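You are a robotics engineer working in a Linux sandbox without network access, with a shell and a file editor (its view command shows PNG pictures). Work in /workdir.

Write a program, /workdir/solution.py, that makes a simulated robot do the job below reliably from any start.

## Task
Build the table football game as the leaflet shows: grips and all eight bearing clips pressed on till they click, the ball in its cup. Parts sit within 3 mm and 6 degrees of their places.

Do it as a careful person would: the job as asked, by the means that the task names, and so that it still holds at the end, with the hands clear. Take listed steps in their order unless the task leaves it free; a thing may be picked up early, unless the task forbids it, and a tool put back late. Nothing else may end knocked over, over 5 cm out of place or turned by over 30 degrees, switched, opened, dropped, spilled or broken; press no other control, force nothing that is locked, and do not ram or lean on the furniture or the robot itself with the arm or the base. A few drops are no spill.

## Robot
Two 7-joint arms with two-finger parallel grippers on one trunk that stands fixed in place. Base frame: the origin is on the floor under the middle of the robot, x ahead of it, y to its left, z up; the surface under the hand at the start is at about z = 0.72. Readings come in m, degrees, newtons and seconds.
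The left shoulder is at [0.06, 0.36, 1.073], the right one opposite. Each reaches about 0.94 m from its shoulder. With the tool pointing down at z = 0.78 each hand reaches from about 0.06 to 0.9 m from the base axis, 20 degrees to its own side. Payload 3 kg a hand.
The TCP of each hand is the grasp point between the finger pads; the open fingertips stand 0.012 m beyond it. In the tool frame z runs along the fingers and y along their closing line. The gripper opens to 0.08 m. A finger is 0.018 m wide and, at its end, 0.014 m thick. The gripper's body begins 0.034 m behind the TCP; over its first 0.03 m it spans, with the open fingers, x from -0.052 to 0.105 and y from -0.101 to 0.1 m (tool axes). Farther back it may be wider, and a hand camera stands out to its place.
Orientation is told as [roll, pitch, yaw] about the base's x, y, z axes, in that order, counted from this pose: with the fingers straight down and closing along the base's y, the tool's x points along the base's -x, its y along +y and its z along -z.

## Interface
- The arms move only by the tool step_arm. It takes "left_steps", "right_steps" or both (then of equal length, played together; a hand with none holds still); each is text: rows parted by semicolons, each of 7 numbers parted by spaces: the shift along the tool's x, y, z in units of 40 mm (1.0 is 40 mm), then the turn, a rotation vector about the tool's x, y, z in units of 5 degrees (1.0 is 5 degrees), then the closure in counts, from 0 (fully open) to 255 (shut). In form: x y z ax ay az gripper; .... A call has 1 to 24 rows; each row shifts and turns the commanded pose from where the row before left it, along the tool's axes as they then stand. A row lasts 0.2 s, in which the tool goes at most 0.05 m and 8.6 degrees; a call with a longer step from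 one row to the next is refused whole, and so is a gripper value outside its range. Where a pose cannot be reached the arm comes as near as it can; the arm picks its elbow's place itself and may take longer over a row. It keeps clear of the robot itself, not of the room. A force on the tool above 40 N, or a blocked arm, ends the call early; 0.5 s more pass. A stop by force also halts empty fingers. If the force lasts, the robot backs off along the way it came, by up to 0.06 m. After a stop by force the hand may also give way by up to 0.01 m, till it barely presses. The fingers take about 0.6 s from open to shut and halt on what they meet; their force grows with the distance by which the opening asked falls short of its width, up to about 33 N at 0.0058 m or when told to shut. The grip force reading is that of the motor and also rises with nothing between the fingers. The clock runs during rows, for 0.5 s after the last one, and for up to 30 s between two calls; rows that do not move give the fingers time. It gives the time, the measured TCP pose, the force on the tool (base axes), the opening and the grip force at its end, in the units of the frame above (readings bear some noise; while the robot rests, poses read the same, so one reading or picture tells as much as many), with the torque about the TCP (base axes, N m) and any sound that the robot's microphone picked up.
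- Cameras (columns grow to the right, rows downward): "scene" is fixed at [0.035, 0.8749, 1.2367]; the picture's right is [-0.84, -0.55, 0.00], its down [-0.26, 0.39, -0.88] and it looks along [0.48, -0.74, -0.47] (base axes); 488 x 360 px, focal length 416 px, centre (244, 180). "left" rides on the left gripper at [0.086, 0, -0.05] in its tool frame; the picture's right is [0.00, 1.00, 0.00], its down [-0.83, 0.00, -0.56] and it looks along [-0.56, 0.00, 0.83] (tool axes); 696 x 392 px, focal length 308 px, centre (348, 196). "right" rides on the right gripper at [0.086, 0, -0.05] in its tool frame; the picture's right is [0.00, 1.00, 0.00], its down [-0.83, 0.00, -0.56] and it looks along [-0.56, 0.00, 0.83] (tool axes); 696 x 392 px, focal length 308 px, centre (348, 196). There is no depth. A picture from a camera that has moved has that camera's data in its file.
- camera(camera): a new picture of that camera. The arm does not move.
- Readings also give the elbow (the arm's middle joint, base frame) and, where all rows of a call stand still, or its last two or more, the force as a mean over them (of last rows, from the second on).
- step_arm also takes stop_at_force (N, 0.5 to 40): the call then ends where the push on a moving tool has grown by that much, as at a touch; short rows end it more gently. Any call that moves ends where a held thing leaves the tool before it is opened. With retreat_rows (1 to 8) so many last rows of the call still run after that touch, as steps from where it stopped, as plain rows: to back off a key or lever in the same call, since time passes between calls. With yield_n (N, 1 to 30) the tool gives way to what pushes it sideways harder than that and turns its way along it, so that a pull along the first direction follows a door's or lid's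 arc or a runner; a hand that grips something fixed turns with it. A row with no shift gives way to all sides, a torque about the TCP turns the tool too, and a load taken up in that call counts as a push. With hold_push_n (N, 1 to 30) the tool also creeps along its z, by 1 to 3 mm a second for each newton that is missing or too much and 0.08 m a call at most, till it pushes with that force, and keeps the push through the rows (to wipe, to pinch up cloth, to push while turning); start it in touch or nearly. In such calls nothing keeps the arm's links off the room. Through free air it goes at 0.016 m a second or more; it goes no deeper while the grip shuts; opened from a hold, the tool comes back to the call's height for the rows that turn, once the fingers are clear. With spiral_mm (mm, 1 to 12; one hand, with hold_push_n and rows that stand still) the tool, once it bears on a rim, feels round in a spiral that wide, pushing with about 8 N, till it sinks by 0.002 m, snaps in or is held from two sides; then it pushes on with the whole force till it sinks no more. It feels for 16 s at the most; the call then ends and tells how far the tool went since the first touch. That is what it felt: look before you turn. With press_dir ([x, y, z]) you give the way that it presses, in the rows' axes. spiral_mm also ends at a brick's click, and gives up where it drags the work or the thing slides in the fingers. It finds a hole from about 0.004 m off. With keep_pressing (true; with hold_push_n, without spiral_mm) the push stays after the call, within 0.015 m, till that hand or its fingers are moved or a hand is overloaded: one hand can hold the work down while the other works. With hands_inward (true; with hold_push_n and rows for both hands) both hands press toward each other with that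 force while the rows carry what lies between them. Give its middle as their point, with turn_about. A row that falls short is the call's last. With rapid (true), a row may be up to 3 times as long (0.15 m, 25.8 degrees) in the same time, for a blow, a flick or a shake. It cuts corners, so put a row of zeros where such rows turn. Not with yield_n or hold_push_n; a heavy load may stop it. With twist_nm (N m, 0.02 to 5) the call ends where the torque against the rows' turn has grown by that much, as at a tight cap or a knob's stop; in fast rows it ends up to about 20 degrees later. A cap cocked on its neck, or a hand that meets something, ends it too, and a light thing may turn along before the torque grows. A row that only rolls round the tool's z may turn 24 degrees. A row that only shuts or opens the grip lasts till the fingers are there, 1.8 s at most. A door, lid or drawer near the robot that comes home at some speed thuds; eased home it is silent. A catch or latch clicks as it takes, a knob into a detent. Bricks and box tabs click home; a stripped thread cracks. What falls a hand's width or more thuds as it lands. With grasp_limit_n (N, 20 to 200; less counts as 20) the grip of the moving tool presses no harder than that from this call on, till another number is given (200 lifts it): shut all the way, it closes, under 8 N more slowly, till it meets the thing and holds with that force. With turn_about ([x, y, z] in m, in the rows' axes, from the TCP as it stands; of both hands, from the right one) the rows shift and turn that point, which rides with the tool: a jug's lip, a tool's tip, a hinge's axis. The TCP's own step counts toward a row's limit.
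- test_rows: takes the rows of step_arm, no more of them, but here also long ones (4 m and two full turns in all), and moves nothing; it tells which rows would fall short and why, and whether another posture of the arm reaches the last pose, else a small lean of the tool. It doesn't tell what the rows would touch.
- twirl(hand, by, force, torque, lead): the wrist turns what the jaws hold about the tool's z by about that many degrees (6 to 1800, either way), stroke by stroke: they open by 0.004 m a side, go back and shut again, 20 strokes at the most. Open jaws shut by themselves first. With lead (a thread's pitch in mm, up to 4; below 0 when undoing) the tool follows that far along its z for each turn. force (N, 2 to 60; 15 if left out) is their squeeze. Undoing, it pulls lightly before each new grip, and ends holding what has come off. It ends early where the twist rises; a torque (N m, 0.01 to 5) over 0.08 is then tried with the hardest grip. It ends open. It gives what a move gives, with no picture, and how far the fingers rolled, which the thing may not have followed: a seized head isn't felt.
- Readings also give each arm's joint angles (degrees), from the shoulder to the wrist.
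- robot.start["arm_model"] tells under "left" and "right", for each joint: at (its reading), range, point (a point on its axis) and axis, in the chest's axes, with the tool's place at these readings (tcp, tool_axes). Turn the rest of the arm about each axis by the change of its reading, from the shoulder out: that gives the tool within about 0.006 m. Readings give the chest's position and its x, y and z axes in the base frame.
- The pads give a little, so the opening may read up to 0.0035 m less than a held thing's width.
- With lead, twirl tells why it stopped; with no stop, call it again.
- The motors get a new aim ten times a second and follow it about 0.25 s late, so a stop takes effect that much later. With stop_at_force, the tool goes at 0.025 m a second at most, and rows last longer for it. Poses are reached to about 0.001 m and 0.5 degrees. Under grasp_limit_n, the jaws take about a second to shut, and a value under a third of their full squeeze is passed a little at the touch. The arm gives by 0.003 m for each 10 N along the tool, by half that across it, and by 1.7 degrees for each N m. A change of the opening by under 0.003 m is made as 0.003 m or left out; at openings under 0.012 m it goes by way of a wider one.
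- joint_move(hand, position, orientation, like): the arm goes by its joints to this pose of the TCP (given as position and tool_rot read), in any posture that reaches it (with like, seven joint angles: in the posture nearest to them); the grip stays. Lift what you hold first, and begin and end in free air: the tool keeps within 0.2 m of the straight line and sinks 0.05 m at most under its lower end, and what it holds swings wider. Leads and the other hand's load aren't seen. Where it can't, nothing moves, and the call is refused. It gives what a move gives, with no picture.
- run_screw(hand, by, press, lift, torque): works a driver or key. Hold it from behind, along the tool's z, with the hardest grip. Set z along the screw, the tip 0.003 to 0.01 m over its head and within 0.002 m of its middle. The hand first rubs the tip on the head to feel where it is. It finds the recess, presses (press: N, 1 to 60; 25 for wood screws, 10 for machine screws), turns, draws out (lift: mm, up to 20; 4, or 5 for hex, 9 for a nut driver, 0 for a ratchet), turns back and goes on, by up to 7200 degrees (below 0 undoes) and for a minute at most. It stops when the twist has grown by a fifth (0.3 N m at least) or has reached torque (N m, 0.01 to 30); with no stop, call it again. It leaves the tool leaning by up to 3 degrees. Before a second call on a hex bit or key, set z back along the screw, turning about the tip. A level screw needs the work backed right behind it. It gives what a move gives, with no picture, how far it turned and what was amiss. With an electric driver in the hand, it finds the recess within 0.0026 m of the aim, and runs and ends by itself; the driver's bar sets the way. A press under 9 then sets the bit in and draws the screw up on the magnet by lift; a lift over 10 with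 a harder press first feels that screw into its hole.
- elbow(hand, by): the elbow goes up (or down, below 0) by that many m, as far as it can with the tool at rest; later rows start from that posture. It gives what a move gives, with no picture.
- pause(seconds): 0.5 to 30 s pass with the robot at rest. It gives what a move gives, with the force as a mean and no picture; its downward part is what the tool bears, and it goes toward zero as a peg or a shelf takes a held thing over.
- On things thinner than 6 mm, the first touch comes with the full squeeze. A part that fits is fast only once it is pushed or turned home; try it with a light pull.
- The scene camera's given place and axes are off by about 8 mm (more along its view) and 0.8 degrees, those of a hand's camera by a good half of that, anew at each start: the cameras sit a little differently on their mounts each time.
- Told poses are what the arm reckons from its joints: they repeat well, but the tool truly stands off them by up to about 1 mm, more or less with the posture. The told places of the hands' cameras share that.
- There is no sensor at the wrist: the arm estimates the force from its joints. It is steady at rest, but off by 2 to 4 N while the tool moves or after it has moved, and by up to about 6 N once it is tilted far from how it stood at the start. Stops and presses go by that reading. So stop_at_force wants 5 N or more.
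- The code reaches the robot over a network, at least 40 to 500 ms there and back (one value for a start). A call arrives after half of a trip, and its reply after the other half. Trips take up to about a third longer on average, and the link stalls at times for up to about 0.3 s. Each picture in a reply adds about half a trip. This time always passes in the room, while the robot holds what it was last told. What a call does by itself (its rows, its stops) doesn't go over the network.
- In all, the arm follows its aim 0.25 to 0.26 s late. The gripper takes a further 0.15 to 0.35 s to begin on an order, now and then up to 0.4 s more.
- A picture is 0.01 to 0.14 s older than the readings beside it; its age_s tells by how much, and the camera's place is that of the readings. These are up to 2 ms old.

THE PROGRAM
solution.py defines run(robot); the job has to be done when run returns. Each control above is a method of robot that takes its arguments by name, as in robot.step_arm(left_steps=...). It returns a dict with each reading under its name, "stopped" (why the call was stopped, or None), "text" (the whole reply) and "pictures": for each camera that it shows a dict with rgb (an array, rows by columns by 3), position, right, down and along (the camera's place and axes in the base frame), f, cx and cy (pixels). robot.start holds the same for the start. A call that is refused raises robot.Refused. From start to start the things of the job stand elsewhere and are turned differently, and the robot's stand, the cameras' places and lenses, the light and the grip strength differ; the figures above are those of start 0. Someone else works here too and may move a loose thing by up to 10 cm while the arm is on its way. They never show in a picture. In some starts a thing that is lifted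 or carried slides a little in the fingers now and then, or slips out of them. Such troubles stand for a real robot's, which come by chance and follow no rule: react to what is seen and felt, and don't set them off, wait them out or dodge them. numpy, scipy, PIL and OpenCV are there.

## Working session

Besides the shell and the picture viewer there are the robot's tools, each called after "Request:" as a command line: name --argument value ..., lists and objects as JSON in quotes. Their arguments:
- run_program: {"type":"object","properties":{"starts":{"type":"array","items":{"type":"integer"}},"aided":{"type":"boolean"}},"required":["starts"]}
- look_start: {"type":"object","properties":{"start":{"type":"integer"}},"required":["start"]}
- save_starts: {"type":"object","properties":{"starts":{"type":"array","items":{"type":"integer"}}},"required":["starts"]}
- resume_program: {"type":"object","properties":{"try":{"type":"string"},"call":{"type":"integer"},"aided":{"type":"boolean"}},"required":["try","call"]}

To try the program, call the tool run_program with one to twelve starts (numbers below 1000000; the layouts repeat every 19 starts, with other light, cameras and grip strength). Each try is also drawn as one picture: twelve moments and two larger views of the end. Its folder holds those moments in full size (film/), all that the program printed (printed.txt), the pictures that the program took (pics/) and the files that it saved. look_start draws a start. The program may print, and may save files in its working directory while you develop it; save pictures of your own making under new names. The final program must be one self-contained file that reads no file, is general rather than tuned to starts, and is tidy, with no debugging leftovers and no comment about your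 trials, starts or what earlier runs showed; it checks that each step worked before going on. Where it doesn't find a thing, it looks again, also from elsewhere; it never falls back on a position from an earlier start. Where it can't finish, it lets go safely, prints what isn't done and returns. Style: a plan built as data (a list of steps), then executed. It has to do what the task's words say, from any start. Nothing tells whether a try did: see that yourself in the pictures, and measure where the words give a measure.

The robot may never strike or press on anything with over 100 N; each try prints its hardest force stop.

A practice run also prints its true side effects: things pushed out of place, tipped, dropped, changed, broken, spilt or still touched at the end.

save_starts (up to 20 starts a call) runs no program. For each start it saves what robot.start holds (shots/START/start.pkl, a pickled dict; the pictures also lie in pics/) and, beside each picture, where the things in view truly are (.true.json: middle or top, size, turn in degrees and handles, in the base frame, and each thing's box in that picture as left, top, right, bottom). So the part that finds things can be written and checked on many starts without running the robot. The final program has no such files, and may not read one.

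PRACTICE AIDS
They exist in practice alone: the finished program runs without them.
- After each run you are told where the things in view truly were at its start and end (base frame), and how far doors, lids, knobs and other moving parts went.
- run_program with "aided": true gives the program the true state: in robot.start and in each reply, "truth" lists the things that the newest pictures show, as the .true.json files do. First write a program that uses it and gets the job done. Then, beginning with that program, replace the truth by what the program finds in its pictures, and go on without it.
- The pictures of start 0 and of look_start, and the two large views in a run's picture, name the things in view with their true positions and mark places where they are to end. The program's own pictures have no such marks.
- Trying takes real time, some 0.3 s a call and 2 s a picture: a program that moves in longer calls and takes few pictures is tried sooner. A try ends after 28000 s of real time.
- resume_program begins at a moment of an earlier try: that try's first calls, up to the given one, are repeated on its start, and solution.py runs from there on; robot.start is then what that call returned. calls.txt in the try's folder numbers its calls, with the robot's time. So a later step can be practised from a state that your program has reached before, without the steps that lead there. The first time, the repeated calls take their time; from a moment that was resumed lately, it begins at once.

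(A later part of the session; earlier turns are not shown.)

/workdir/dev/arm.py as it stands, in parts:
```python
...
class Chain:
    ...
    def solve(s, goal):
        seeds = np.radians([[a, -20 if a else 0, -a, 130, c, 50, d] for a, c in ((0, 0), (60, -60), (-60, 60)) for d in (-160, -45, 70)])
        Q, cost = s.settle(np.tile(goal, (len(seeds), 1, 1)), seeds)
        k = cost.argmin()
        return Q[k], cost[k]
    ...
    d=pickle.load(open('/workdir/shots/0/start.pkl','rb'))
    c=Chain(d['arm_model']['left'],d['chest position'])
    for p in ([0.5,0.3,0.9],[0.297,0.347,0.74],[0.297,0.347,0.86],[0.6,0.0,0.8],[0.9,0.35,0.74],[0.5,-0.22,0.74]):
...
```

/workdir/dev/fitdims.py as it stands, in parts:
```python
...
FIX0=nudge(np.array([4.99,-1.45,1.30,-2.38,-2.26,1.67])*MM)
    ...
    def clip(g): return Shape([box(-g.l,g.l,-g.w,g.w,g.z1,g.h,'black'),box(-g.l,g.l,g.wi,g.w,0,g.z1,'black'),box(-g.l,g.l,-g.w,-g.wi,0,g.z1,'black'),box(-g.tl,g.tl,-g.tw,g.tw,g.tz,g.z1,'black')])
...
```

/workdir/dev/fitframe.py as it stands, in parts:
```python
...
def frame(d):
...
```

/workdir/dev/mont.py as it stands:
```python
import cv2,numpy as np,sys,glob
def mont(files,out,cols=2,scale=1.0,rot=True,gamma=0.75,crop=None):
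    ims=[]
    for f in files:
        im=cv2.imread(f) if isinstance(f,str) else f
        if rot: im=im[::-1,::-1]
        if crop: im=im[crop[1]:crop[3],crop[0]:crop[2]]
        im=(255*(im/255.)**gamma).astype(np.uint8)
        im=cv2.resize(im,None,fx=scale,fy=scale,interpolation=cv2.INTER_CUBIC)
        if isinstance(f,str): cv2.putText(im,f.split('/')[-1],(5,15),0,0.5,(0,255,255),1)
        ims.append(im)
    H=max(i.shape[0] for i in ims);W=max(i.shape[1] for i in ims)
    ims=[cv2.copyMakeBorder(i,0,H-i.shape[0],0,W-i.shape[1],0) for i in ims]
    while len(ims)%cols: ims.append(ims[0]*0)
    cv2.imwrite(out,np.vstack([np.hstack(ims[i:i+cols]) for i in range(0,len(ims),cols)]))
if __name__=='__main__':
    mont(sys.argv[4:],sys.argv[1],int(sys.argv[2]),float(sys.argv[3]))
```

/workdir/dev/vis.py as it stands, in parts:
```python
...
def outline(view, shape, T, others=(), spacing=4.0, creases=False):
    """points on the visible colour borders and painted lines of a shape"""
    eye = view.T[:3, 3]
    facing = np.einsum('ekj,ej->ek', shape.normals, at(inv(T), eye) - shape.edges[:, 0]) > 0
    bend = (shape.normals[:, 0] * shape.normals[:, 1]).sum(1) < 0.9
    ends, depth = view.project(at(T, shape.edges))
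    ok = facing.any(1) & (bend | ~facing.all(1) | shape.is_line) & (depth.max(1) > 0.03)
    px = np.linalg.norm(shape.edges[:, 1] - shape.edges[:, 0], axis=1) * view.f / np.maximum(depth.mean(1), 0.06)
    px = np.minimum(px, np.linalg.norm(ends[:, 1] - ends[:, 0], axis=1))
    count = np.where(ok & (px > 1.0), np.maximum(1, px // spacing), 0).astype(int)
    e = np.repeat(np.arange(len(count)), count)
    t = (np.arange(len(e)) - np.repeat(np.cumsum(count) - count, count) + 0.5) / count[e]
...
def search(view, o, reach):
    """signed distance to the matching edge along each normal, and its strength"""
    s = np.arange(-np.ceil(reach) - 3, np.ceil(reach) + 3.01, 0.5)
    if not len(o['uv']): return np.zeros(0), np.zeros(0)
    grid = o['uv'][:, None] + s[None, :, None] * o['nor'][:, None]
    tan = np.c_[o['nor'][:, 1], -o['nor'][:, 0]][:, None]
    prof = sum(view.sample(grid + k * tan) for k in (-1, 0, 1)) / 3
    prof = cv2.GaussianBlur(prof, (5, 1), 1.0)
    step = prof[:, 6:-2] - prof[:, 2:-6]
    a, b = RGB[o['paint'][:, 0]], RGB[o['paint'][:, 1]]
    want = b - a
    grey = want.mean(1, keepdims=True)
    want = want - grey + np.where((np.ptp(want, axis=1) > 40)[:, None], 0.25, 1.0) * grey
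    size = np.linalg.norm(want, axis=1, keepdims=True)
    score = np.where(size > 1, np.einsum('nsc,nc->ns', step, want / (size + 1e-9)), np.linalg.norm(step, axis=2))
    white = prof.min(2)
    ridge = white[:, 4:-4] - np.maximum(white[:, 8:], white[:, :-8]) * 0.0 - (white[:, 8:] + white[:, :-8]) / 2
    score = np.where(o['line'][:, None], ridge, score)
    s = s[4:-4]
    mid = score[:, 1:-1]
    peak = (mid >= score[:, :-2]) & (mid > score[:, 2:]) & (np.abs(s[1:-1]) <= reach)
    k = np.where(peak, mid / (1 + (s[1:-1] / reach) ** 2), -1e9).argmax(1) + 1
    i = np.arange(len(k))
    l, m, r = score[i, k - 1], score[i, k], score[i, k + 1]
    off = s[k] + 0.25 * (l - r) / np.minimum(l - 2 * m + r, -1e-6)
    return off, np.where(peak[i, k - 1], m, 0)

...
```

View /workdir/tmp/a.png

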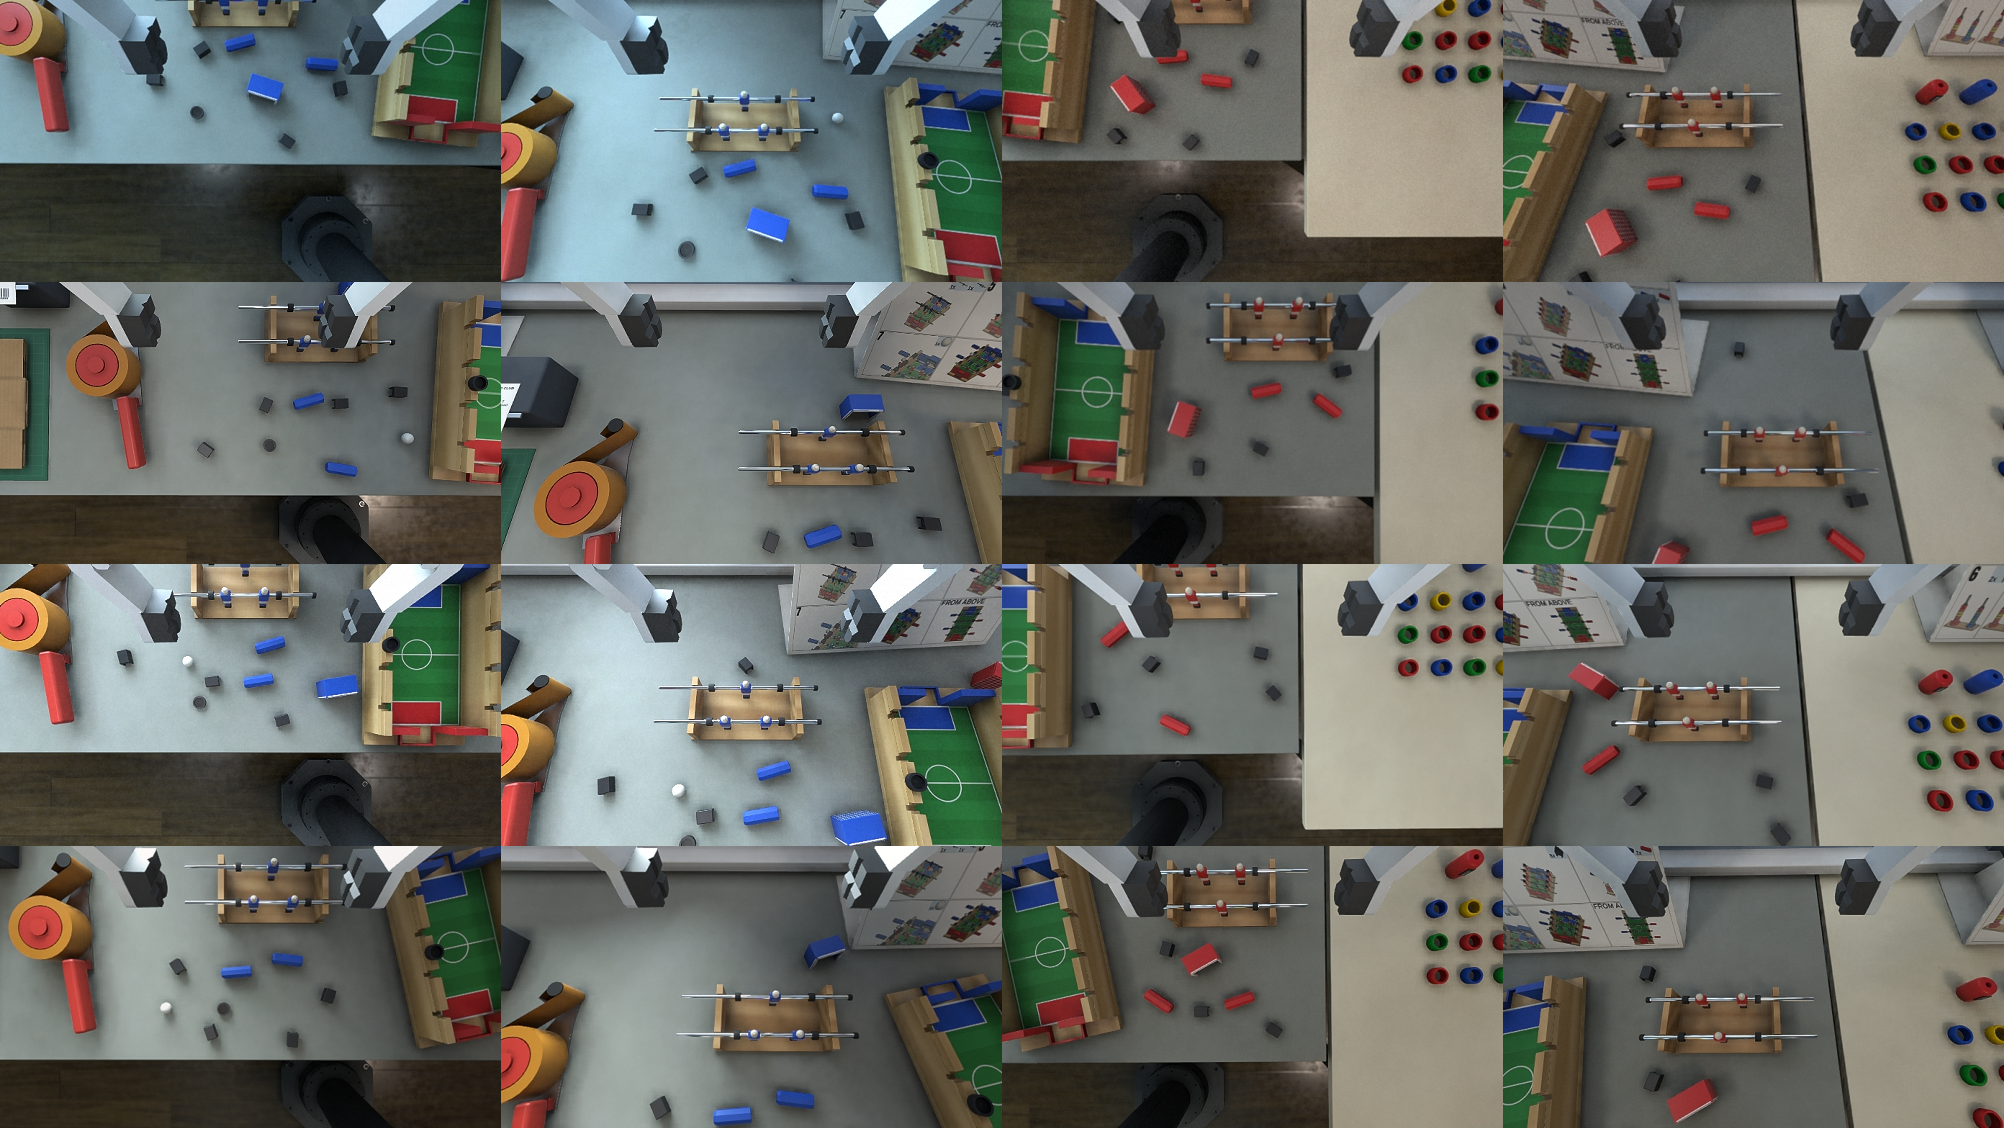

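```bash
mkdir -p /workdir/dev/parts; cd /workdir/dev/parts; cat > a_geometry.py <<'E'
"""Builds the table football game in the leaflet's order: goals, rods, bearing clips, grips, ball.

Every part is a small solid model that is fitted to the hand cameras' pictures. The same models
make a height map against which grasps and paths are checked. Lengths in the models are in mm,
all others in m; poses are 4 x 4 matrices in the base frame unless said otherwise.
"""
from dataclasses import dataclass
from functools import cache
from itertools import product

import cv2
import numpy as np
from scipy.optimize import least_squares
from scipy.spatial.transform import Rotation

MM, DEG = 1e-3, np.pi / 180
TABLE = 0.72
SIDES = {"left": 1, "right": -1}


class Trouble(Exception):
    """An action did not work; the step may be tried again."""


# ---------------------------------------------------------------- poses

def pose(position=(0, 0, 0), rotation=np.eye(3)):
    T = np.eye(4)
    T[:3, :3], T[:3, 3] = rotation, position
    return T


def shift(x=0.0, y=0.0, z=0.0):
    return pose((x, y, z))


def turn(axes, *degrees):
    angles = degrees if len(degrees) > 1 else degrees[0]
    return pose(rotation=Rotation.from_euler(axes, angles, degrees=True).as_matrix())


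def inv(T):
    return pose(-T[:3, :3].T @ T[:3, 3], T[:3, :3].T)


def at(T, points):
    return np.asarray(points, float) @ T[:3, :3].T + T[:3, 3]


def nudge(six):
    """The pose of a shift and a rotation vector."""
    return pose(six[:3], Rotation.from_rotvec(six[3:]).as_matrix())


def twist(T):
    return np.r_[T[:3, 3], Rotation.from_matrix(T[:3, :3]).as_rotvec()]


def gap(A, B):
    """Distance (m) and angle (degrees) between two poses."""
    six = twist(inv(A) @ B)
    return np.linalg.norm(six[:3]), np.linalg.norm(six[3:]) / DEG


def heading(T):
    return np.arctan2(T[1, 0] - T[0, 1], T[0, 0] + T[1, 1]) / DEG


DOWN = turn("y", 180)


def tool(position, yaw=0.0, pitch=0.0):
    return pose(position) @ turn("z", yaw) @ turn("y", pitch) @ DOWN


E
cat > b_models.py <<'E'
# ---------------------------------------------------------------- solid models

PAINTS = {"table": (125, 130, 128), "wood": (185, 150, 100), "green": (35, 105, 45), "red": (170, 35, 42),
          "blue": (40, 72, 160), "black": (40, 40, 43), "white": (215, 215, 212), "steel": (170, 172, 176)}
PAINT = {name: number for number, name in enumerate(PAINTS)}
RGB = np.array(list(PAINTS.values()), float)


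class Solid:
    """The convex body between two like polygons."""

    def __init__(self, first, second, paint):
        a, b = np.array(first, float) * MM, np.array(second, float) * MM
        a_next, b_next, n = np.roll(a, -1, 0), np.roll(b, -1, 0), len(a)
        self.paint = PAINT[paint]
        self.points = np.vstack([a, b])
        self.middle = self.points.mean(0)
        self.radius = np.linalg.norm(self.points - self.middle, axis=1).max()
        lids = [np.cross(p[1] - p[0], p[2] - p[0]) for p in (a, b)]
        normals, on_face = np.vstack([np.cross(a_next - a, b - a), *lids]), np.vstack([a, a[0], b[0]])
        outward = np.sign(((on_face - self.middle) * normals).sum(1))
        self.normals = normals * (outward / np.linalg.norm(normals, axis=1))[:, None]
        self.offsets = (self.normals * on_face).sum(1)
        self.edges = np.vstack([np.stack(ends, 1) for ends in ((a, a_next), (b, b_next), (a, b))])
        k = np.arange(n)
        self.edge_faces = np.c_[np.tile(k, 3), np.r_[np.full(n, n), np.full(n, n + 1), (k - 1) % n]]


class Shape:
    """Solids and white painted lines."""

    def __init__(self, solids, lines=()):
        lines = np.array(lines, float).reshape(-1, 2, 3) * MM
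        self.solids = solids
        self.points = np.vstack([s.points for s in solids])
        self.middle = (self.points.min(0) + self.points.max(0)) / 2
        self.edges = np.vstack([s.edges for s in solids] + [lines])
        self.edge_normals = np.vstack([s.normals[s.edge_faces] for s in solids]
                                      + [np.tile([0, 0, 1.0], (len(lines), 2, 1))])
        self.is_line = np.arange(len(self.edges)) >= len(self.edges) - len(lines)


def rectangle(x0, x1, y0, y1, z):
    return [(x0, y0, z), (x1, y0, z), (x1, y1, z), (x0, y1, z)]


def box(x0, x1, y0, y1, z0, z1, paint):
    return Solid(rectangle(x0, x1, y0, y1, z0), rectangle(x0, x1, y0, y1, z1), paint)


def drum(axis, start, end, radius, paint, centre=(0, 0), sides=16, end_radius=None):
    """A prism or cone along an axis (0, 1 or 2); the radius is that across its flats."""
    angles = (np.arange(sides) + 0.5) * 2 * np.pi / sides
    unit = np.c_[np.cos(angles), np.sin(angles)] / np.cos(np.pi / sides) ** (1 if sides <= 8 else 0.5)
    return Solid(np.insert(centre + radius * unit, axis, start, axis=1),
                 np.insert(centre + (end_radius or radius) * unit, axis, end, axis=1), paint)


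SLOTS = {("keeper", "red"): -100, ("striker", "blue"): -34, ("striker", "red"): 34, ("keeper", "blue"): 100}
MEN = {"keeper": (0,), "striker": (-33, 33)}
WALL, WALL_TOP, ROD_LEVEL, CAP_END, BARE_END = 91, 77.6, 61.5, -123, 149


def frame_model():
    """x runs to the blue end, y to the wall with the cup, z up from the table."""
    solids = [box(-173, 173, -97, 97, 0, 12.7, "wood"), box(-135.3, 135.3, -85, 85, 12.7, 15.7, "green"),
              drum(2, WALL_TOP, 86, 12.4, "black", (0, WALL), 20)]
    angles = np.linspace(0, 2 * np.pi, 41)
    circle = 28.2 * np.c_[np.cos(angles), np.sin(angles)]
    lines = [((0, -80.9), (0, 80.9)), *zip(circle[:-1], circle[1:])]
    for y in (-1, 1):
        solids.append(box(-147, 147, y * 85.03, y * 97.03, 12.7, 58.5, "wood"))
        for half, low, high in ((3.64, 58.5, 66.7), (7.17, 66.7, WALL_TOP)):
            cuts = [-147, *(slot + k * half for slot in SLOTS.values() for k in (-1, 1)), 147]
            solids += [box(a, b, y * 85.03, y * 97.03, low, high, "wood") for a, b in zip(cuts[::2], cuts[1::2])]
        lines.append(((-132.9, y * 80.9), (132.9, y * 80.9)))
    for x, team in ((-1, "red"), (1, "blue")):
        solids += [box(x * 169.6, x * 173, -29.8, 29.8, 12.7, 20.4, team),
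                   box(x * 91, x * 131.8, -45.8, 45.8, 15.7, 15.72, team)]
        lines.append(((x * 89.9, -46.9), (x * 89.9, 46.9)))
        for y in (-1, 1):
            solids += [box(x * 135.3, x * 147, y * 29.8, y * 85, 12.7, 65.4, team),
                       box(x * 147, x * 173, y * 29.8, y * 33.5, 12.7, 20.4, team)]
            lines += [((x * 89.9, y * 46.9), (x * 132.9, y * 46.9)), ((x * 132.9, y * 50), (x * 132.9, y * 80.9))]
    return Shape(solids, [[(*end, 15.75) for end in line] for line in lines])


def rack_model():
    return Shape([box(-50, 50, -100, 100, 0, 4.3, "wood"),
                  *(box(-50, 50, y * 83.4, y * 93, 4.3, 52, "wood") for y in (-1, 1)),
                  *(box(a, b, y * 83.4, y * 93, 52, 59, "wood")
                    for y in (-1, 1) for a, b in ((-50, -33.6), (-26.4, 26.4), (33.6, 50)))])


def rod_model(men, team):
    """y runs along the axis to the bare end, z to the men's heads."""
    solids = [drum(1, CAP_END + 6.7, BARE_END, 3, "steel", sides=12), drum(1, CAP_END, CAP_END + 6.7, 5, "black"),
              *(drum(1, y - 5, y + 5, 6.8, "black") for y in (-58.2, 58.2))]
    for y in men:
        solids += [box(-5.4, 5.4, y - 8.6, y + 8.6, -12, 9.5, team), box(-2.4, 2.4, y - 3.8, y + 3.8, -35.3, -21.6, team),
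                   box(-4.3, 4.3, y - 6.3, y + 6.3, -21.6, -12, "white"), box(-3.4, 3.4, y - 6.2, y + 6.2, -43, -35.3, "black"),
                   drum(2, 9.5, 16.5, 5.3, "white", (0, y), 10), drum(2, 16.5, 20, 5.3, "white", (0, y), 10, 2)]
    return Shape(solids)


def goal_model(team):
    """The mouth faces +x."""
    return Shape([box(-16.6, 15.2, -28.8, 28.8, 43.7, 47.6, team), box(-16.6, -13.9, -26.1, 26.1, 0, 43.7, team),
                  *(box(-16.6, 15.2, y * 26.1, y * 28.8, 0, 43.7, team) for y in (-1, 1)),
                  *(drum(2, 0, 46, 1.7, "white", (15.2, y * 27.1), 10) for y in (-1, 1)),
                  drum(1, -27.1, 27.1, 1.7, "white", (15.2, 46), 10)])


def clip_model():
    """x runs along the wall that it straddles."""
    return Shape([box(-13, 13, -9.4, 9.4, 11, 17, "black"), box(-6.75, 6.75, -6.2, 6.2, 0, 11, "black"),
                  Solid(rectangle(-13, 13, -9.4, 9.4, 17), rectangle(-12, 12, -8.4, 8.4, 18), "black"),
                  *(box(-13, 13, y * 6.6, y * 9.4, 0, 11, "black") for y in (-1, 1))])


def grip_model(team):
    """The bore opens toward -y."""
    return Shape([drum(1, -28, 24, 10, team, sides=8), drum(1, 24, 28, 10, team, sides=8, end_radius=8),
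                  drum(1, -28.03, -27, 3.4, "black", sides=12)])


def ball_model():
    angles = np.radians(np.linspace(-80, 80, 9))
    heights, radii = 10.05 * np.sin(angles), 10.05 * np.cos(angles)
    return Shape([drum(2, heights[k], heights[k + 1], radii[k], "white", end_radius=radii[k + 1]) for k in range(8)])


@cache
def model(kind, team=""):
    if kind in MEN:
        return rod_model(MEN[kind], team)
    if kind == "ring":
        return Shape([drum(2, 0, 8.4, 12.4, "black", sides=20)])
    if team:
        return {"goal": goal_model, "grip": grip_model}[kind](team)
    return {"frame": frame_model, "rack": rack_model, "clip": clip_model, "ball": ball_model}[kind]()


def fingers_model(opening):
    """A generous hull of the fingers, in the tool frame."""
    inner = opening / MM / 2
    return Shape([Solid(rectangle(-10, 10, y * inner, y * (inner + 17), 13),
                        rectangle(-14, 14, y * inner, y * (inner + 36), -40), "black") for y in (-1, 1)])


@dataclass(eq=False)
class Thing:
    kind: str
    team: str
    T: np.ndarray
    score: float = 0.0

    @property
    def shape(self):
        return model(self.kind, self.team)

    @property
    def middle(self):
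        return at(self.T, self.shape.middle)


E
cat > c_vision.py <<'E'
# ---------------------------------------------------------------- pictures

def ramp(values, low, high):
    return np.clip((values - low) / (high - low), 0, 1)


def cast(scene, eye, rays):
    """Depth, paint and normal where each ray first meets the scene, a list of (shape, pose)."""
    depth, paint, normal = np.full(len(rays), np.inf), np.zeros(len(rays), int), np.zeros((len(rays), 3))
    length = np.linalg.norm(rays, axis=1)
    for shape, T in scene:
        origin, ways = at(inv(T), eye), rays @ T[:3, :3]
        for solid in shape.solids:
            to_middle = solid.middle - origin
            near = np.flatnonzero(to_middle @ to_middle - (ways @ to_middle / length) ** 2 < solid.radius ** 2)
            if not len(near):
                continue
            slope = ways[near] @ solid.normals.T
            meets = (solid.offsets - solid.normals @ origin) / np.where(np.abs(slope) < 1e-12, 1e-12, slope)
            entries = np.where(slope < 0, meets, -np.inf)
            entry = entries.max(1)
            hit = (entry > 0) & (entry < np.where(slope >= 0, meets, np.inf).min(1)) & (entry < depth[near])
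            depth[near[hit]], paint[near[hit]] = entry[hit], solid.paint
            normal[near[hit]] = solid.normals[entries[hit].argmax(1)] @ T[:3, :3].T
    return depth, paint, normal


@dataclass
class Outline:
    """Points of a model's visible edges: in the model, in the picture, and how the picture agrees."""
    points: np.ndarray
    pixels: np.ndarray
    normals: np.ndarray
    paints: np.ndarray
    is_line: np.ndarray
    offsets: np.ndarray = None
    strength: np.ndarray = None


class View:
    """One picture of a hand camera."""

    def __init__(self, picture, mount_error, hand):
        self.image = picture["rgb"].astype(np.float32)
        self.size = np.array(self.image.shape[1::-1])
        self.f, self.centre = picture["f"], np.array([picture["cx"], picture["cy"]]) - 0.5
        axes = Rotation.from_matrix(np.c_[picture["right"], picture["down"], picture["along"]])
        self.told = pose(picture["position"], axes.as_matrix())
        self.T = self.told @ mount_error
        self.hand = hand

    @property
    def eye(self):
        return self.T[:3, 3]

    def project(self, points):
        seen = at(inv(self.T), points)
        return self.centre + self.f * seen[..., :2] / np.maximum(seen[..., 2:], 0.01), seen[..., 2]

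    def rays(self, pixels):
        flat = (np.reshape(pixels, (-1, 2)) - self.centre) / self.f
        return np.c_[flat, np.ones(len(flat))] @ self.T[:3, :3].T

    def on_level(self, pixels, z):
        rays = self.rays(pixels)
        return self.eye + rays * ((z - self.eye[2]) / np.minimum(rays[:, 2], -1e-3))[:, None]

    def inside(self, pixels, margin=3):
        return ((pixels > margin) & (pixels < self.size - 1 - margin)).all(-1)

    def sample(self, pixels):
        pixels = pixels.astype(np.float32)
        return cv2.remap(self.image, pixels[..., 0], pixels[..., 1], cv2.INTER_LINEAR, borderMode=cv2.BORDER_REPLICATE)

    def paint(self, canvas, scene, corner=(0, 0), scale=1):
        """Draws the scene's paint numbers, far solids first."""
        solids = [(solid, T) for shape, T in scene for solid in shape.solids]
        solids.sort(key=lambda item: at(item[1], item[0].middle)[2])
        for solid, T in solids:
            pixels, depth = self.project(at(T, solid.points))
            if depth.max() > 0.01:
                hull = cv2.convexHull(np.round(16 * (pixels - corner) / scale).astype(np.int32))
                cv2.fillConvexPoly(canvas, hull, solid.paint, shift=4)
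        return canvas

    def covered(self, scene):
        return self.paint(np.zeros(self.size[::-1], np.uint8), scene) > 0

    @cached_property
    def colours(self):
        """For each paint, how much every pixel looks like it (0 to 1)."""
        logs = np.log(cv2.GaussianBlur(self.image, (0, 0), 0.8) + 8)
        warm, cold, light = logs[..., 0] - logs[..., 1], logs[..., 2] - logs[..., 1], logs.mean(2)
        maps = {"red": ramp(warm + 0.7 * np.minimum(cold, 0), 0.2, 0.45), "blue": ramp(cold, 0.2, 0.36),
                "green": ramp(np.minimum(-warm, -cold), 0.15, 0.35)}
        maps["wood"] = ramp(-cold, 0.15, 0.27) * ramp(warm, -0.15, -0.05) * (1 - maps["red"])
        grey = 1 - np.maximum.reduce(list(maps.values()))
        width = np.clip(0.022 * self.f / (self.eye[2] - TABLE), 9, 60)
        small = cv2.resize((light * 45).astype(np.uint8), None, fx=0.25, fy=0.25, interpolation=cv2.INTER_AREA)
        ground = cv2.resize(cv2.medianBlur(small, int(width / 2) * 2 + 1), tuple(self.size)) / np.float32(45)
        maps["black"] = grey * ramp(ground - light, 0.12, 0.36)
        maps["white"] = grey * ramp(light - ground, 0.04, 0.2)
        return maps

    def outline(self, shape, T, others, spacing=3.0, creases=False):
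        """The colour borders and painted lines that this view should show of a shape."""
        facing = np.einsum("ekj,ej->ek", shape.edge_normals, at(inv(T), self.eye) - shape.edges[:, 0]) > 0
        sharp = (shape.edge_normals[:, 0] * shape.edge_normals[:, 1]).sum(1) < 0.9
        ends, depth = self.project(at(T, shape.edges))
        spans = shape.edges[:, 1] - shape.edges[:, 0]
        length = np.minimum(np.linalg.norm(spans, axis=1) * self.f / np.maximum(depth.mean(1), 0.06),
                            np.linalg.norm(ends[:, 1] - ends[:, 0], axis=1))
        shown = facing.any(1) & (sharp | ~facing.all(1) | shape.is_line) & (depth.max(1) > 0.03) & (length > 1)
        counts = np.where(shown, np.maximum(1, length // spacing), 0).astype(int)
        edge = np.repeat(np.arange(len(counts)), counts)
        share = (np.arange(len(edge)) - np.repeat(np.cumsum(counts) - counts, counts) + 0.5) / counts[edge]
        points = shape.edges[edge, 0] + spans[edge] * share[:, None]
        pixels, depth = self.project(at(T, points))
        keep = (depth > 0.03) & self.inside(pixels)
        edge, points, pixels, depth = edge[keep], points[keep], pixels[keep], depth[keep]
        along = self.project(at(T, points + 1e-3 * spans[edge]))[0] - pixels
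        normals = along[:, ::-1] * [-1, 1] / (np.linalg.norm(along, axis=1, keepdims=True) + 1e-12)

        def beside(scene, *steps):
            hits = cast(scene, self.eye, self.rays(np.vstack([pixels + step * normals for step in steps])))
            return [values.reshape(len(steps), len(pixels), *values.shape[1:]) for values in hits]

        others = [*others, *self.hand]
        met, paints, faces = beside([(shape, T), *others], 0, -1.3, 1.3)
        visible = (met[0] > depth - 0.6 * MM) & (beside(others, -3, 3)[0].min(0) > depth - 3 * MM)
        border = (paints[1] != paints[2]) & (paints[1:] != PAINT["steel"]).all(0)
        crease = creases & (paints[1] == paints[2]) & ((faces[1] * faces[2]).sum(1) < 0.75)
        use = visible & (border | crease | shape.is_line[edge])
        return Outline(points[use], pixels[use], normals[use], paints[1:, use].T, shape.is_line[edge[use]])

    def search(self, outline, reach):
        """Finds, across each outline point, the nearest edge with the right change of colour."""
        outline.offsets, outline.strength = np.zeros((2, len(outline.points)))
        if not len(outline.points):
            return outline
        steps = np.arange(-np.ceil(reach) - 3, np.ceil(reach) + 3.01, 0.5)
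        grid = outline.pixels[:, None] + steps[:, None] * outline.normals[:, None]
        along = (outline.normals[:, ::-1] * [1, -1])[:, None]
        profile = cv2.GaussianBlur(sum(self.sample(grid + k * along) for k in (-1, 0, 1)) / 3, (5, 1), 1.0)
        change = profile[:, 6:-2] - profile[:, 2:-6]
        wanted = RGB[outline.paints[:, 1]] - RGB[outline.paints[:, 0]]
        wanted -= 0.75 * wanted.mean(1, keepdims=True) * (np.ptp(wanted, axis=1) > 40)[:, None]
        size = np.linalg.norm(wanted, axis=1, keepdims=True)
        score = np.where(size > 1, np.einsum("nsc,nc->ns", change, wanted / (size + 1e-9)), np.linalg.norm(change, axis=2))
        pale = profile.min(2)
        score = np.where(outline.is_line[:, None], pale[:, 4:-4] - (pale[:, 8:] + pale[:, :-8]) / 2, score)
        steps, before, here, after = steps[5:-5], score[:, :-2], score[:, 1:-1], score[:, 2:]
        peak = (here >= before) & (here > after) & (np.abs(steps) <= reach)
        best = np.arange(len(here)), np.where(peak, here / (1 + (steps / reach) ** 2), -1e9).argmax(1)
        bend = np.minimum(before[best] - 2 * here[best] + after[best], -1e-6)
        outline.offsets = steps[best[1]] + np.clip(0.25 * (before[best] - after[best]) / bend, -0.5, 0.5)
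        outline.strength = np.where(peak[best], here[best], 0)
        return outline


def spread(xy=0.0, z=0.0, tilt=0.0, yaw=0.0):
    """How far (mm, degrees) a pose may be off along and about the base's axes."""
    return np.array([xy * MM, xy * MM, z * MM, tilt * DEG, tilt * DEG, yaw * DEG]) + 1e-6


@dataclass
class Fit:
    T: np.ndarray
    score: float
    count: int
    information: np.ndarray


def fit(view, shape, T, freedom, reaches=(6, 4, 2.5, 2), others=(), axes=np.eye(4), creases=False):
    """Moves a shape till its outline lies on the picture's edges; the score is the share that does."""
    pivot = pose(T[:3, 3], axes[:3, :3])
    local, six = inv(pivot) @ T, np.zeros(6)
    for reach in reaches:
        placed = pivot @ nudge(six)
        found = view.search(view.outline(shape, placed @ local, others, creases=creases), reach)
        points = at(local, found.points)
        seen = at(inv(view.T) @ placed, points)
        slope = np.c_[found.normals, -(found.normals * seen[:, :2]).sum(1) / seen[:, 2]] * view.f / seen[:, 2:]
        slope = slope @ view.T[:3, :3].T
        J = np.c_[slope @ pivot[:3, :3], np.cross(points, slope @ placed[:3, :3])]
        step, trust = np.zeros(6), ramp(found.strength, 4, 10)
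        for scale in (reach / 2, reach / 3, reach / 4, reach / 5, reach / 5):
            weights = trust / (1 + ((found.offsets - J @ step) / scale) ** 2)
            information = J.T @ (J * weights[:, None])
            step = np.linalg.solve(information + np.diag(freedom ** -2.0),
                                   J.T @ (weights * found.offsets) - six / freedom ** 2)
        six += step
    agrees = trust * (1 - ramp(np.abs(found.offsets - J @ step), 0.5, 1.3))
    return Fit(pivot @ nudge(six) @ local, agrees.sum() / (len(agrees) + 2), len(agrees), information)


def scan(view, maps, shape, guesses, reach):
    """Slides each guessed pose over the colour maps by up to reach (m); gives (score, pose), best first."""
    results = []
    for T in guesses:
        middle = at(T, shape.middle)
        pixel, depth = view.project(middle)
        pixels = np.clip(view.project(at(T, shape.points))[0], -200, view.size + 200)
        scale = max(1, int(np.sqrt(np.prod(np.ptp(pixels, axis=0))) / 40))
        corner, slack = np.floor(pixels.min(0)) - 4 * scale, int(reach * view.f / depth / scale) + 1
        size = (np.ptp(pixels, axis=0) / scale).astype(int) + 10
        stencil = view.paint(np.zeros(size[::-1], np.uint8), [(shape, T)], corner, scale)
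        window = np.c_[scale * np.eye(2), corner - slack * scale]
        total = 0
        for name, colour in maps.items():
            inner = (stencil == PAINT[name]).astype(np.float32)
            rim = cv2.dilate(inner, np.ones((5, 5))) - inner
            patch = cv2.warpAffine(colour, window, tuple(size + 2 * slack), flags=cv2.INTER_LINEAR | cv2.WARP_INVERSE_MAP)
            total += cv2.matchTemplate(patch, inner / (inner.sum() + 1) - rim / (rim.sum() + 1), cv2.TM_CCORR) / len(maps)
        _, score, _, place = cv2.minMaxLoc(total)
        moved = view.on_level(pixel + (np.array(place) - slack) * scale, middle[2])[0]
        results.append((score, pose(moved - middle) @ T))
    return sorted(results, key=lambda result: -result[0])


E
cd /workdir; sed -i 's/^from functools import cache$/from functools import cache, cached_property/' dev/parts/a_geometry.py
cat > dev/build.sh <<'E'
cat /workdir/dev/parts/[a-z]_*.py > /workdir/dev/sol.py
E
sh dev/build.sh
cat > dev/off.py <<'E'
import sys,pickle,glob,time; sys.path.insert(0,'/workdir/dev')
from sol import *
from mont import mont
np.set_printoptions(precision=3,suppress=True,linewidth=200)
def survey(s): return pickle.load(open(glob.glob(f'/workdir/runs/00[89]_start{s}/log.pkl')[0],'rb'))
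def tcp(r,side): return pose(r[side+'_position'])@turn('xyz',*r[side+'_tool_rot'])@DOWN
def view_of(e,fix=np.eye(4)):
    side,r,p,t=e
    return View(p,fix,[(fingers_model(r[side+'_grip_width']),tcp(r,side))])
def draw(view, things, scale=2, creases=True, gamma=0.8):
    im = (255 * (view.image[:, :, ::-1] / 255.) ** gamma).astype(np.uint8)
    im = cv2.resize(im, None, fx=scale, fy=scale, interpolation=cv2.INTER_CUBIC)
    for k, (shape, T) in enumerate(things):
        o = view.outline(shape, T, things[:k] + things[k + 1:], spacing=2.5, creases=creases)
        for uv, p, ln in zip(o.pixels, o.paints, o.is_line):
            cv2.circle(im, tuple(int(v) for v in ((uv + 0.5) * scale - 0.5) * 16), 10, (0, 255, 255) if p[0] != p[1] or ln else (255, 0, 255), -1, cv2.LINE_AA, 4)
    return im
def showmaps(v):
    im=np.full(v.image.shape,110.)
    for n,c in dict(red=(0,0,255),blue=(255,60,0),green=(0,200,0),wood=(60,170,220),black=(0,0,0),white=(255,255,255)).items():
        im+=v.colours[n][...,None]*(np.array(c)-110.)
    im[v.covered(v.hand)]*=0.6
    return np.clip(im,0,255).astype(np.uint8)
E
cat > tmp/a.py <<'E'
import sys; sys.path.insert(0,'/workdir/dev')
from off import *
ims=[]
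for s in (9,1,6,17):
    L=survey(s)
    ims+=[showmaps(view_of(L[i])) for i in (2,3,0,1)]
mont(ims,'tmp/a.png',4,0.72,gamma=1)
E
python tmp/a.py
```

```text
(no output)
```

View /workdir/tmp/a.png

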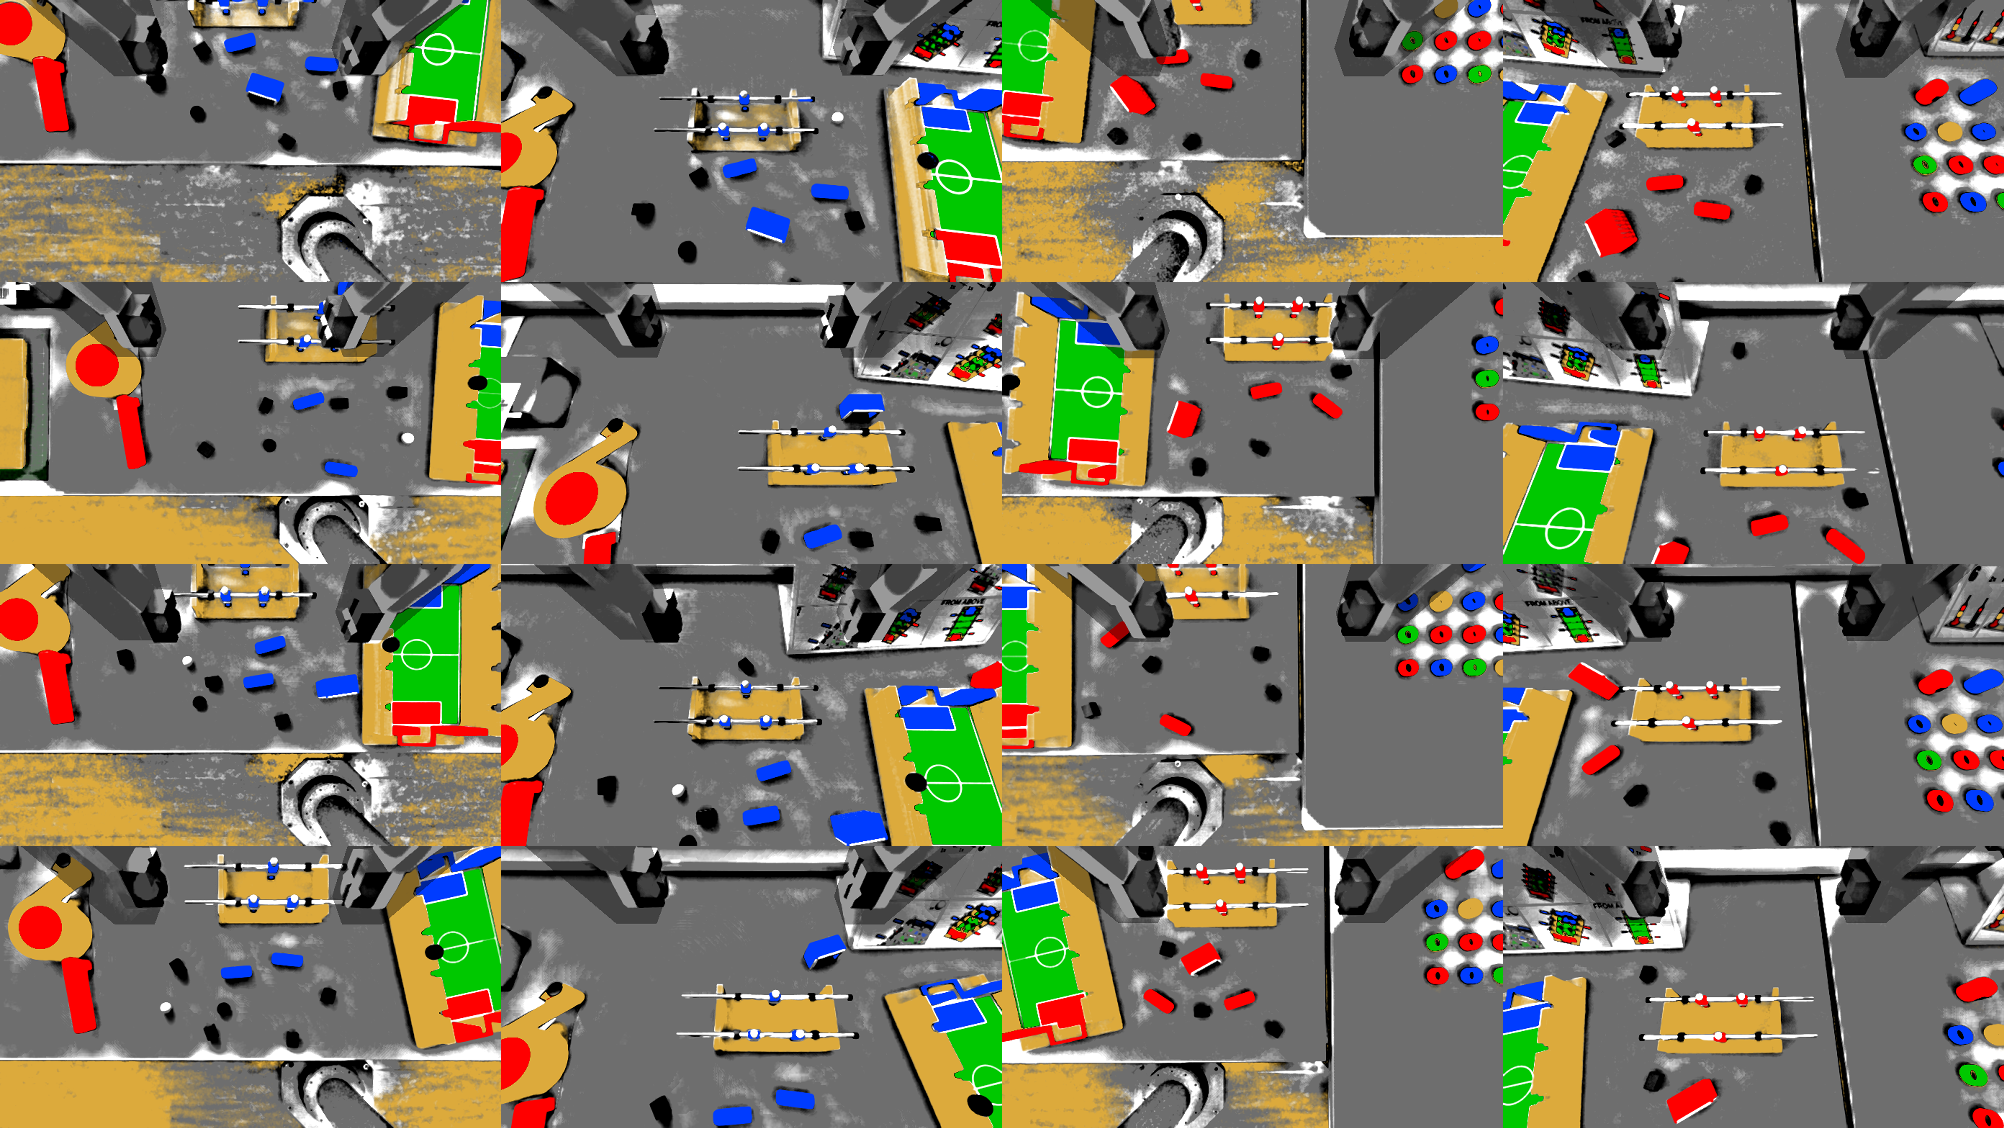

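```bash
cd /workdir; cat > tmp/a.py <<'E'
import sys; sys.path.insert(0,'/workdir/dev')
from off import *
ims=[]
for s in (0,9,11):
    L=survey(s)
    ims+=[L[i][2]['rgb'][:,:,::-1] for i in (4,7) if i<len(L)]+[cv2.imread(f'shots/{s}/pics/'+sorted(f for f in __import__('os').listdir(f'shots/{s}/pics') if f.endswith('left.png'))[0])]
mont(ims,'tmp/a.png',3,0.95,gamma=0.8)
E
python tmp/a.py
```

```text
(no output)
```

View /workdir/tmp/a.png

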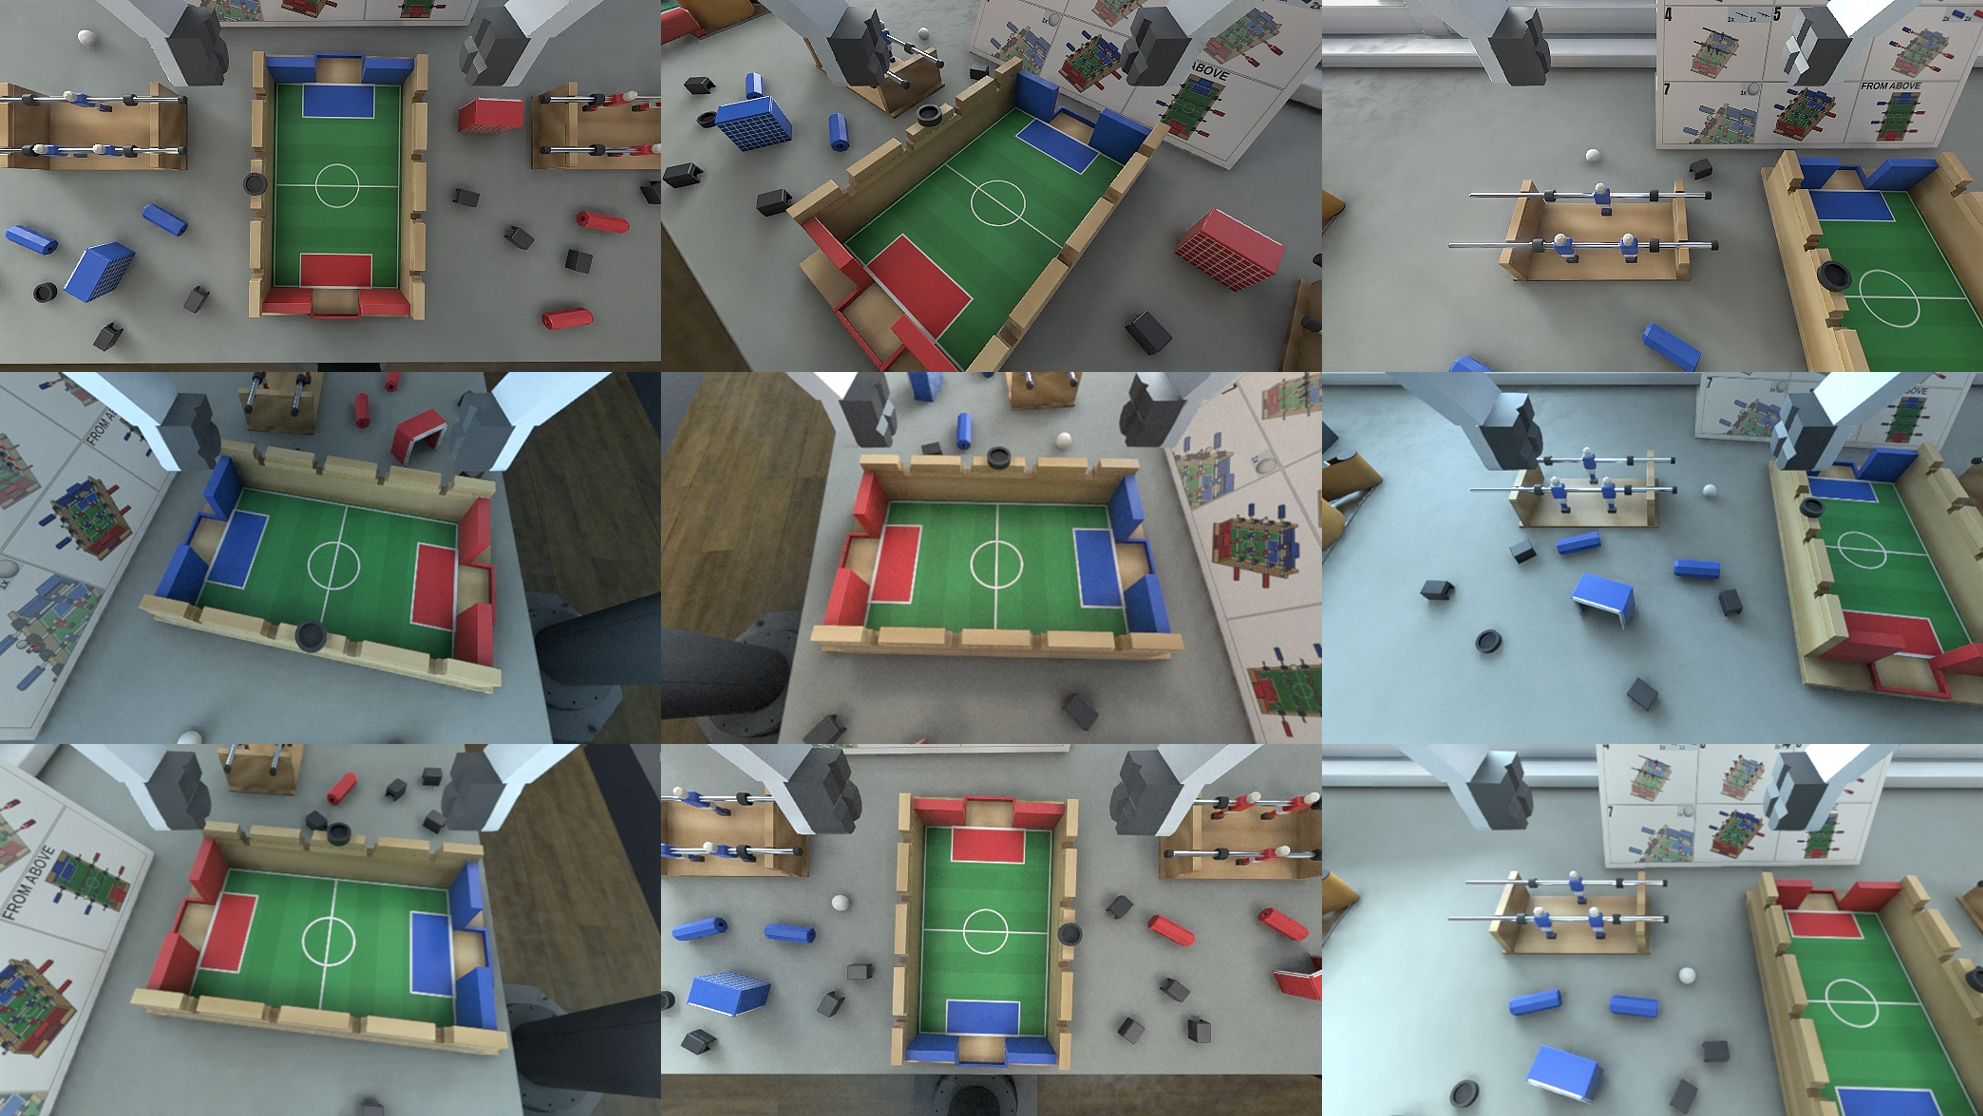

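```bash
cd /workdir; cat > tmp/a.py <<'E'
import sys; sys.path.insert(0,'/workdir/dev')
from off import *
from fitdims import FIX0
import json
d=pickle.load(open('shots/0/start.pkl','rb'))
L=survey(0); L6=pickle.load(open('runs/006_start0/log.pkl','rb')); L5=pickle.load(open('runs/005_start0/log.pkl','rb'))
v0=View(d['pictures']['left'],FIX0,[])
print(v0.on_level([[343,234],[29,236]],0.72))
A,B=v0.on_level([[343,234],[29,236]],0.72)
T=pose((A+B)/2)@turn('z',np.degrees(np.arctan2(*(A-B)[[1,0]]))-90)
print(T,np.linalg.norm(A-B))
def rect(v,lean):
    u,w=np.meshgrid(np.arange(0.26,-0.26,-0.001),np.arange(0.34,-0.03,-0.001))
    P=at(T@turn('y',lean),np.stack([0*u,u,w],-1))
    im=v.sample(v.project(P)[0]); im[::50,:]=(255,255,0); im[:,10::50]=(255,255,0)
    return im[:,:,::-1].astype(np.uint8)
vs=[v0,View(L[7][2],FIX0,[]),View(L6[11][2],FIX0,[])]
mont([rect(v,l) for l in (25,30) for v in vs],'tmp/a.png',3,1.25,rot=False,gamma=0.7)
E
python tmp/a.py
```

```text
[[ 0.716  0.282  0.72 ]
 [ 0.719 -0.17   0.72 ]]
[[ 1.    -0.006  0.     0.718]
 [ 0.006  1.     0.     0.056]
 [ 0.     0.     1.     0.72 ]
 [ 0.     0.     0.     1.   ]] 0.4518752806822582
```

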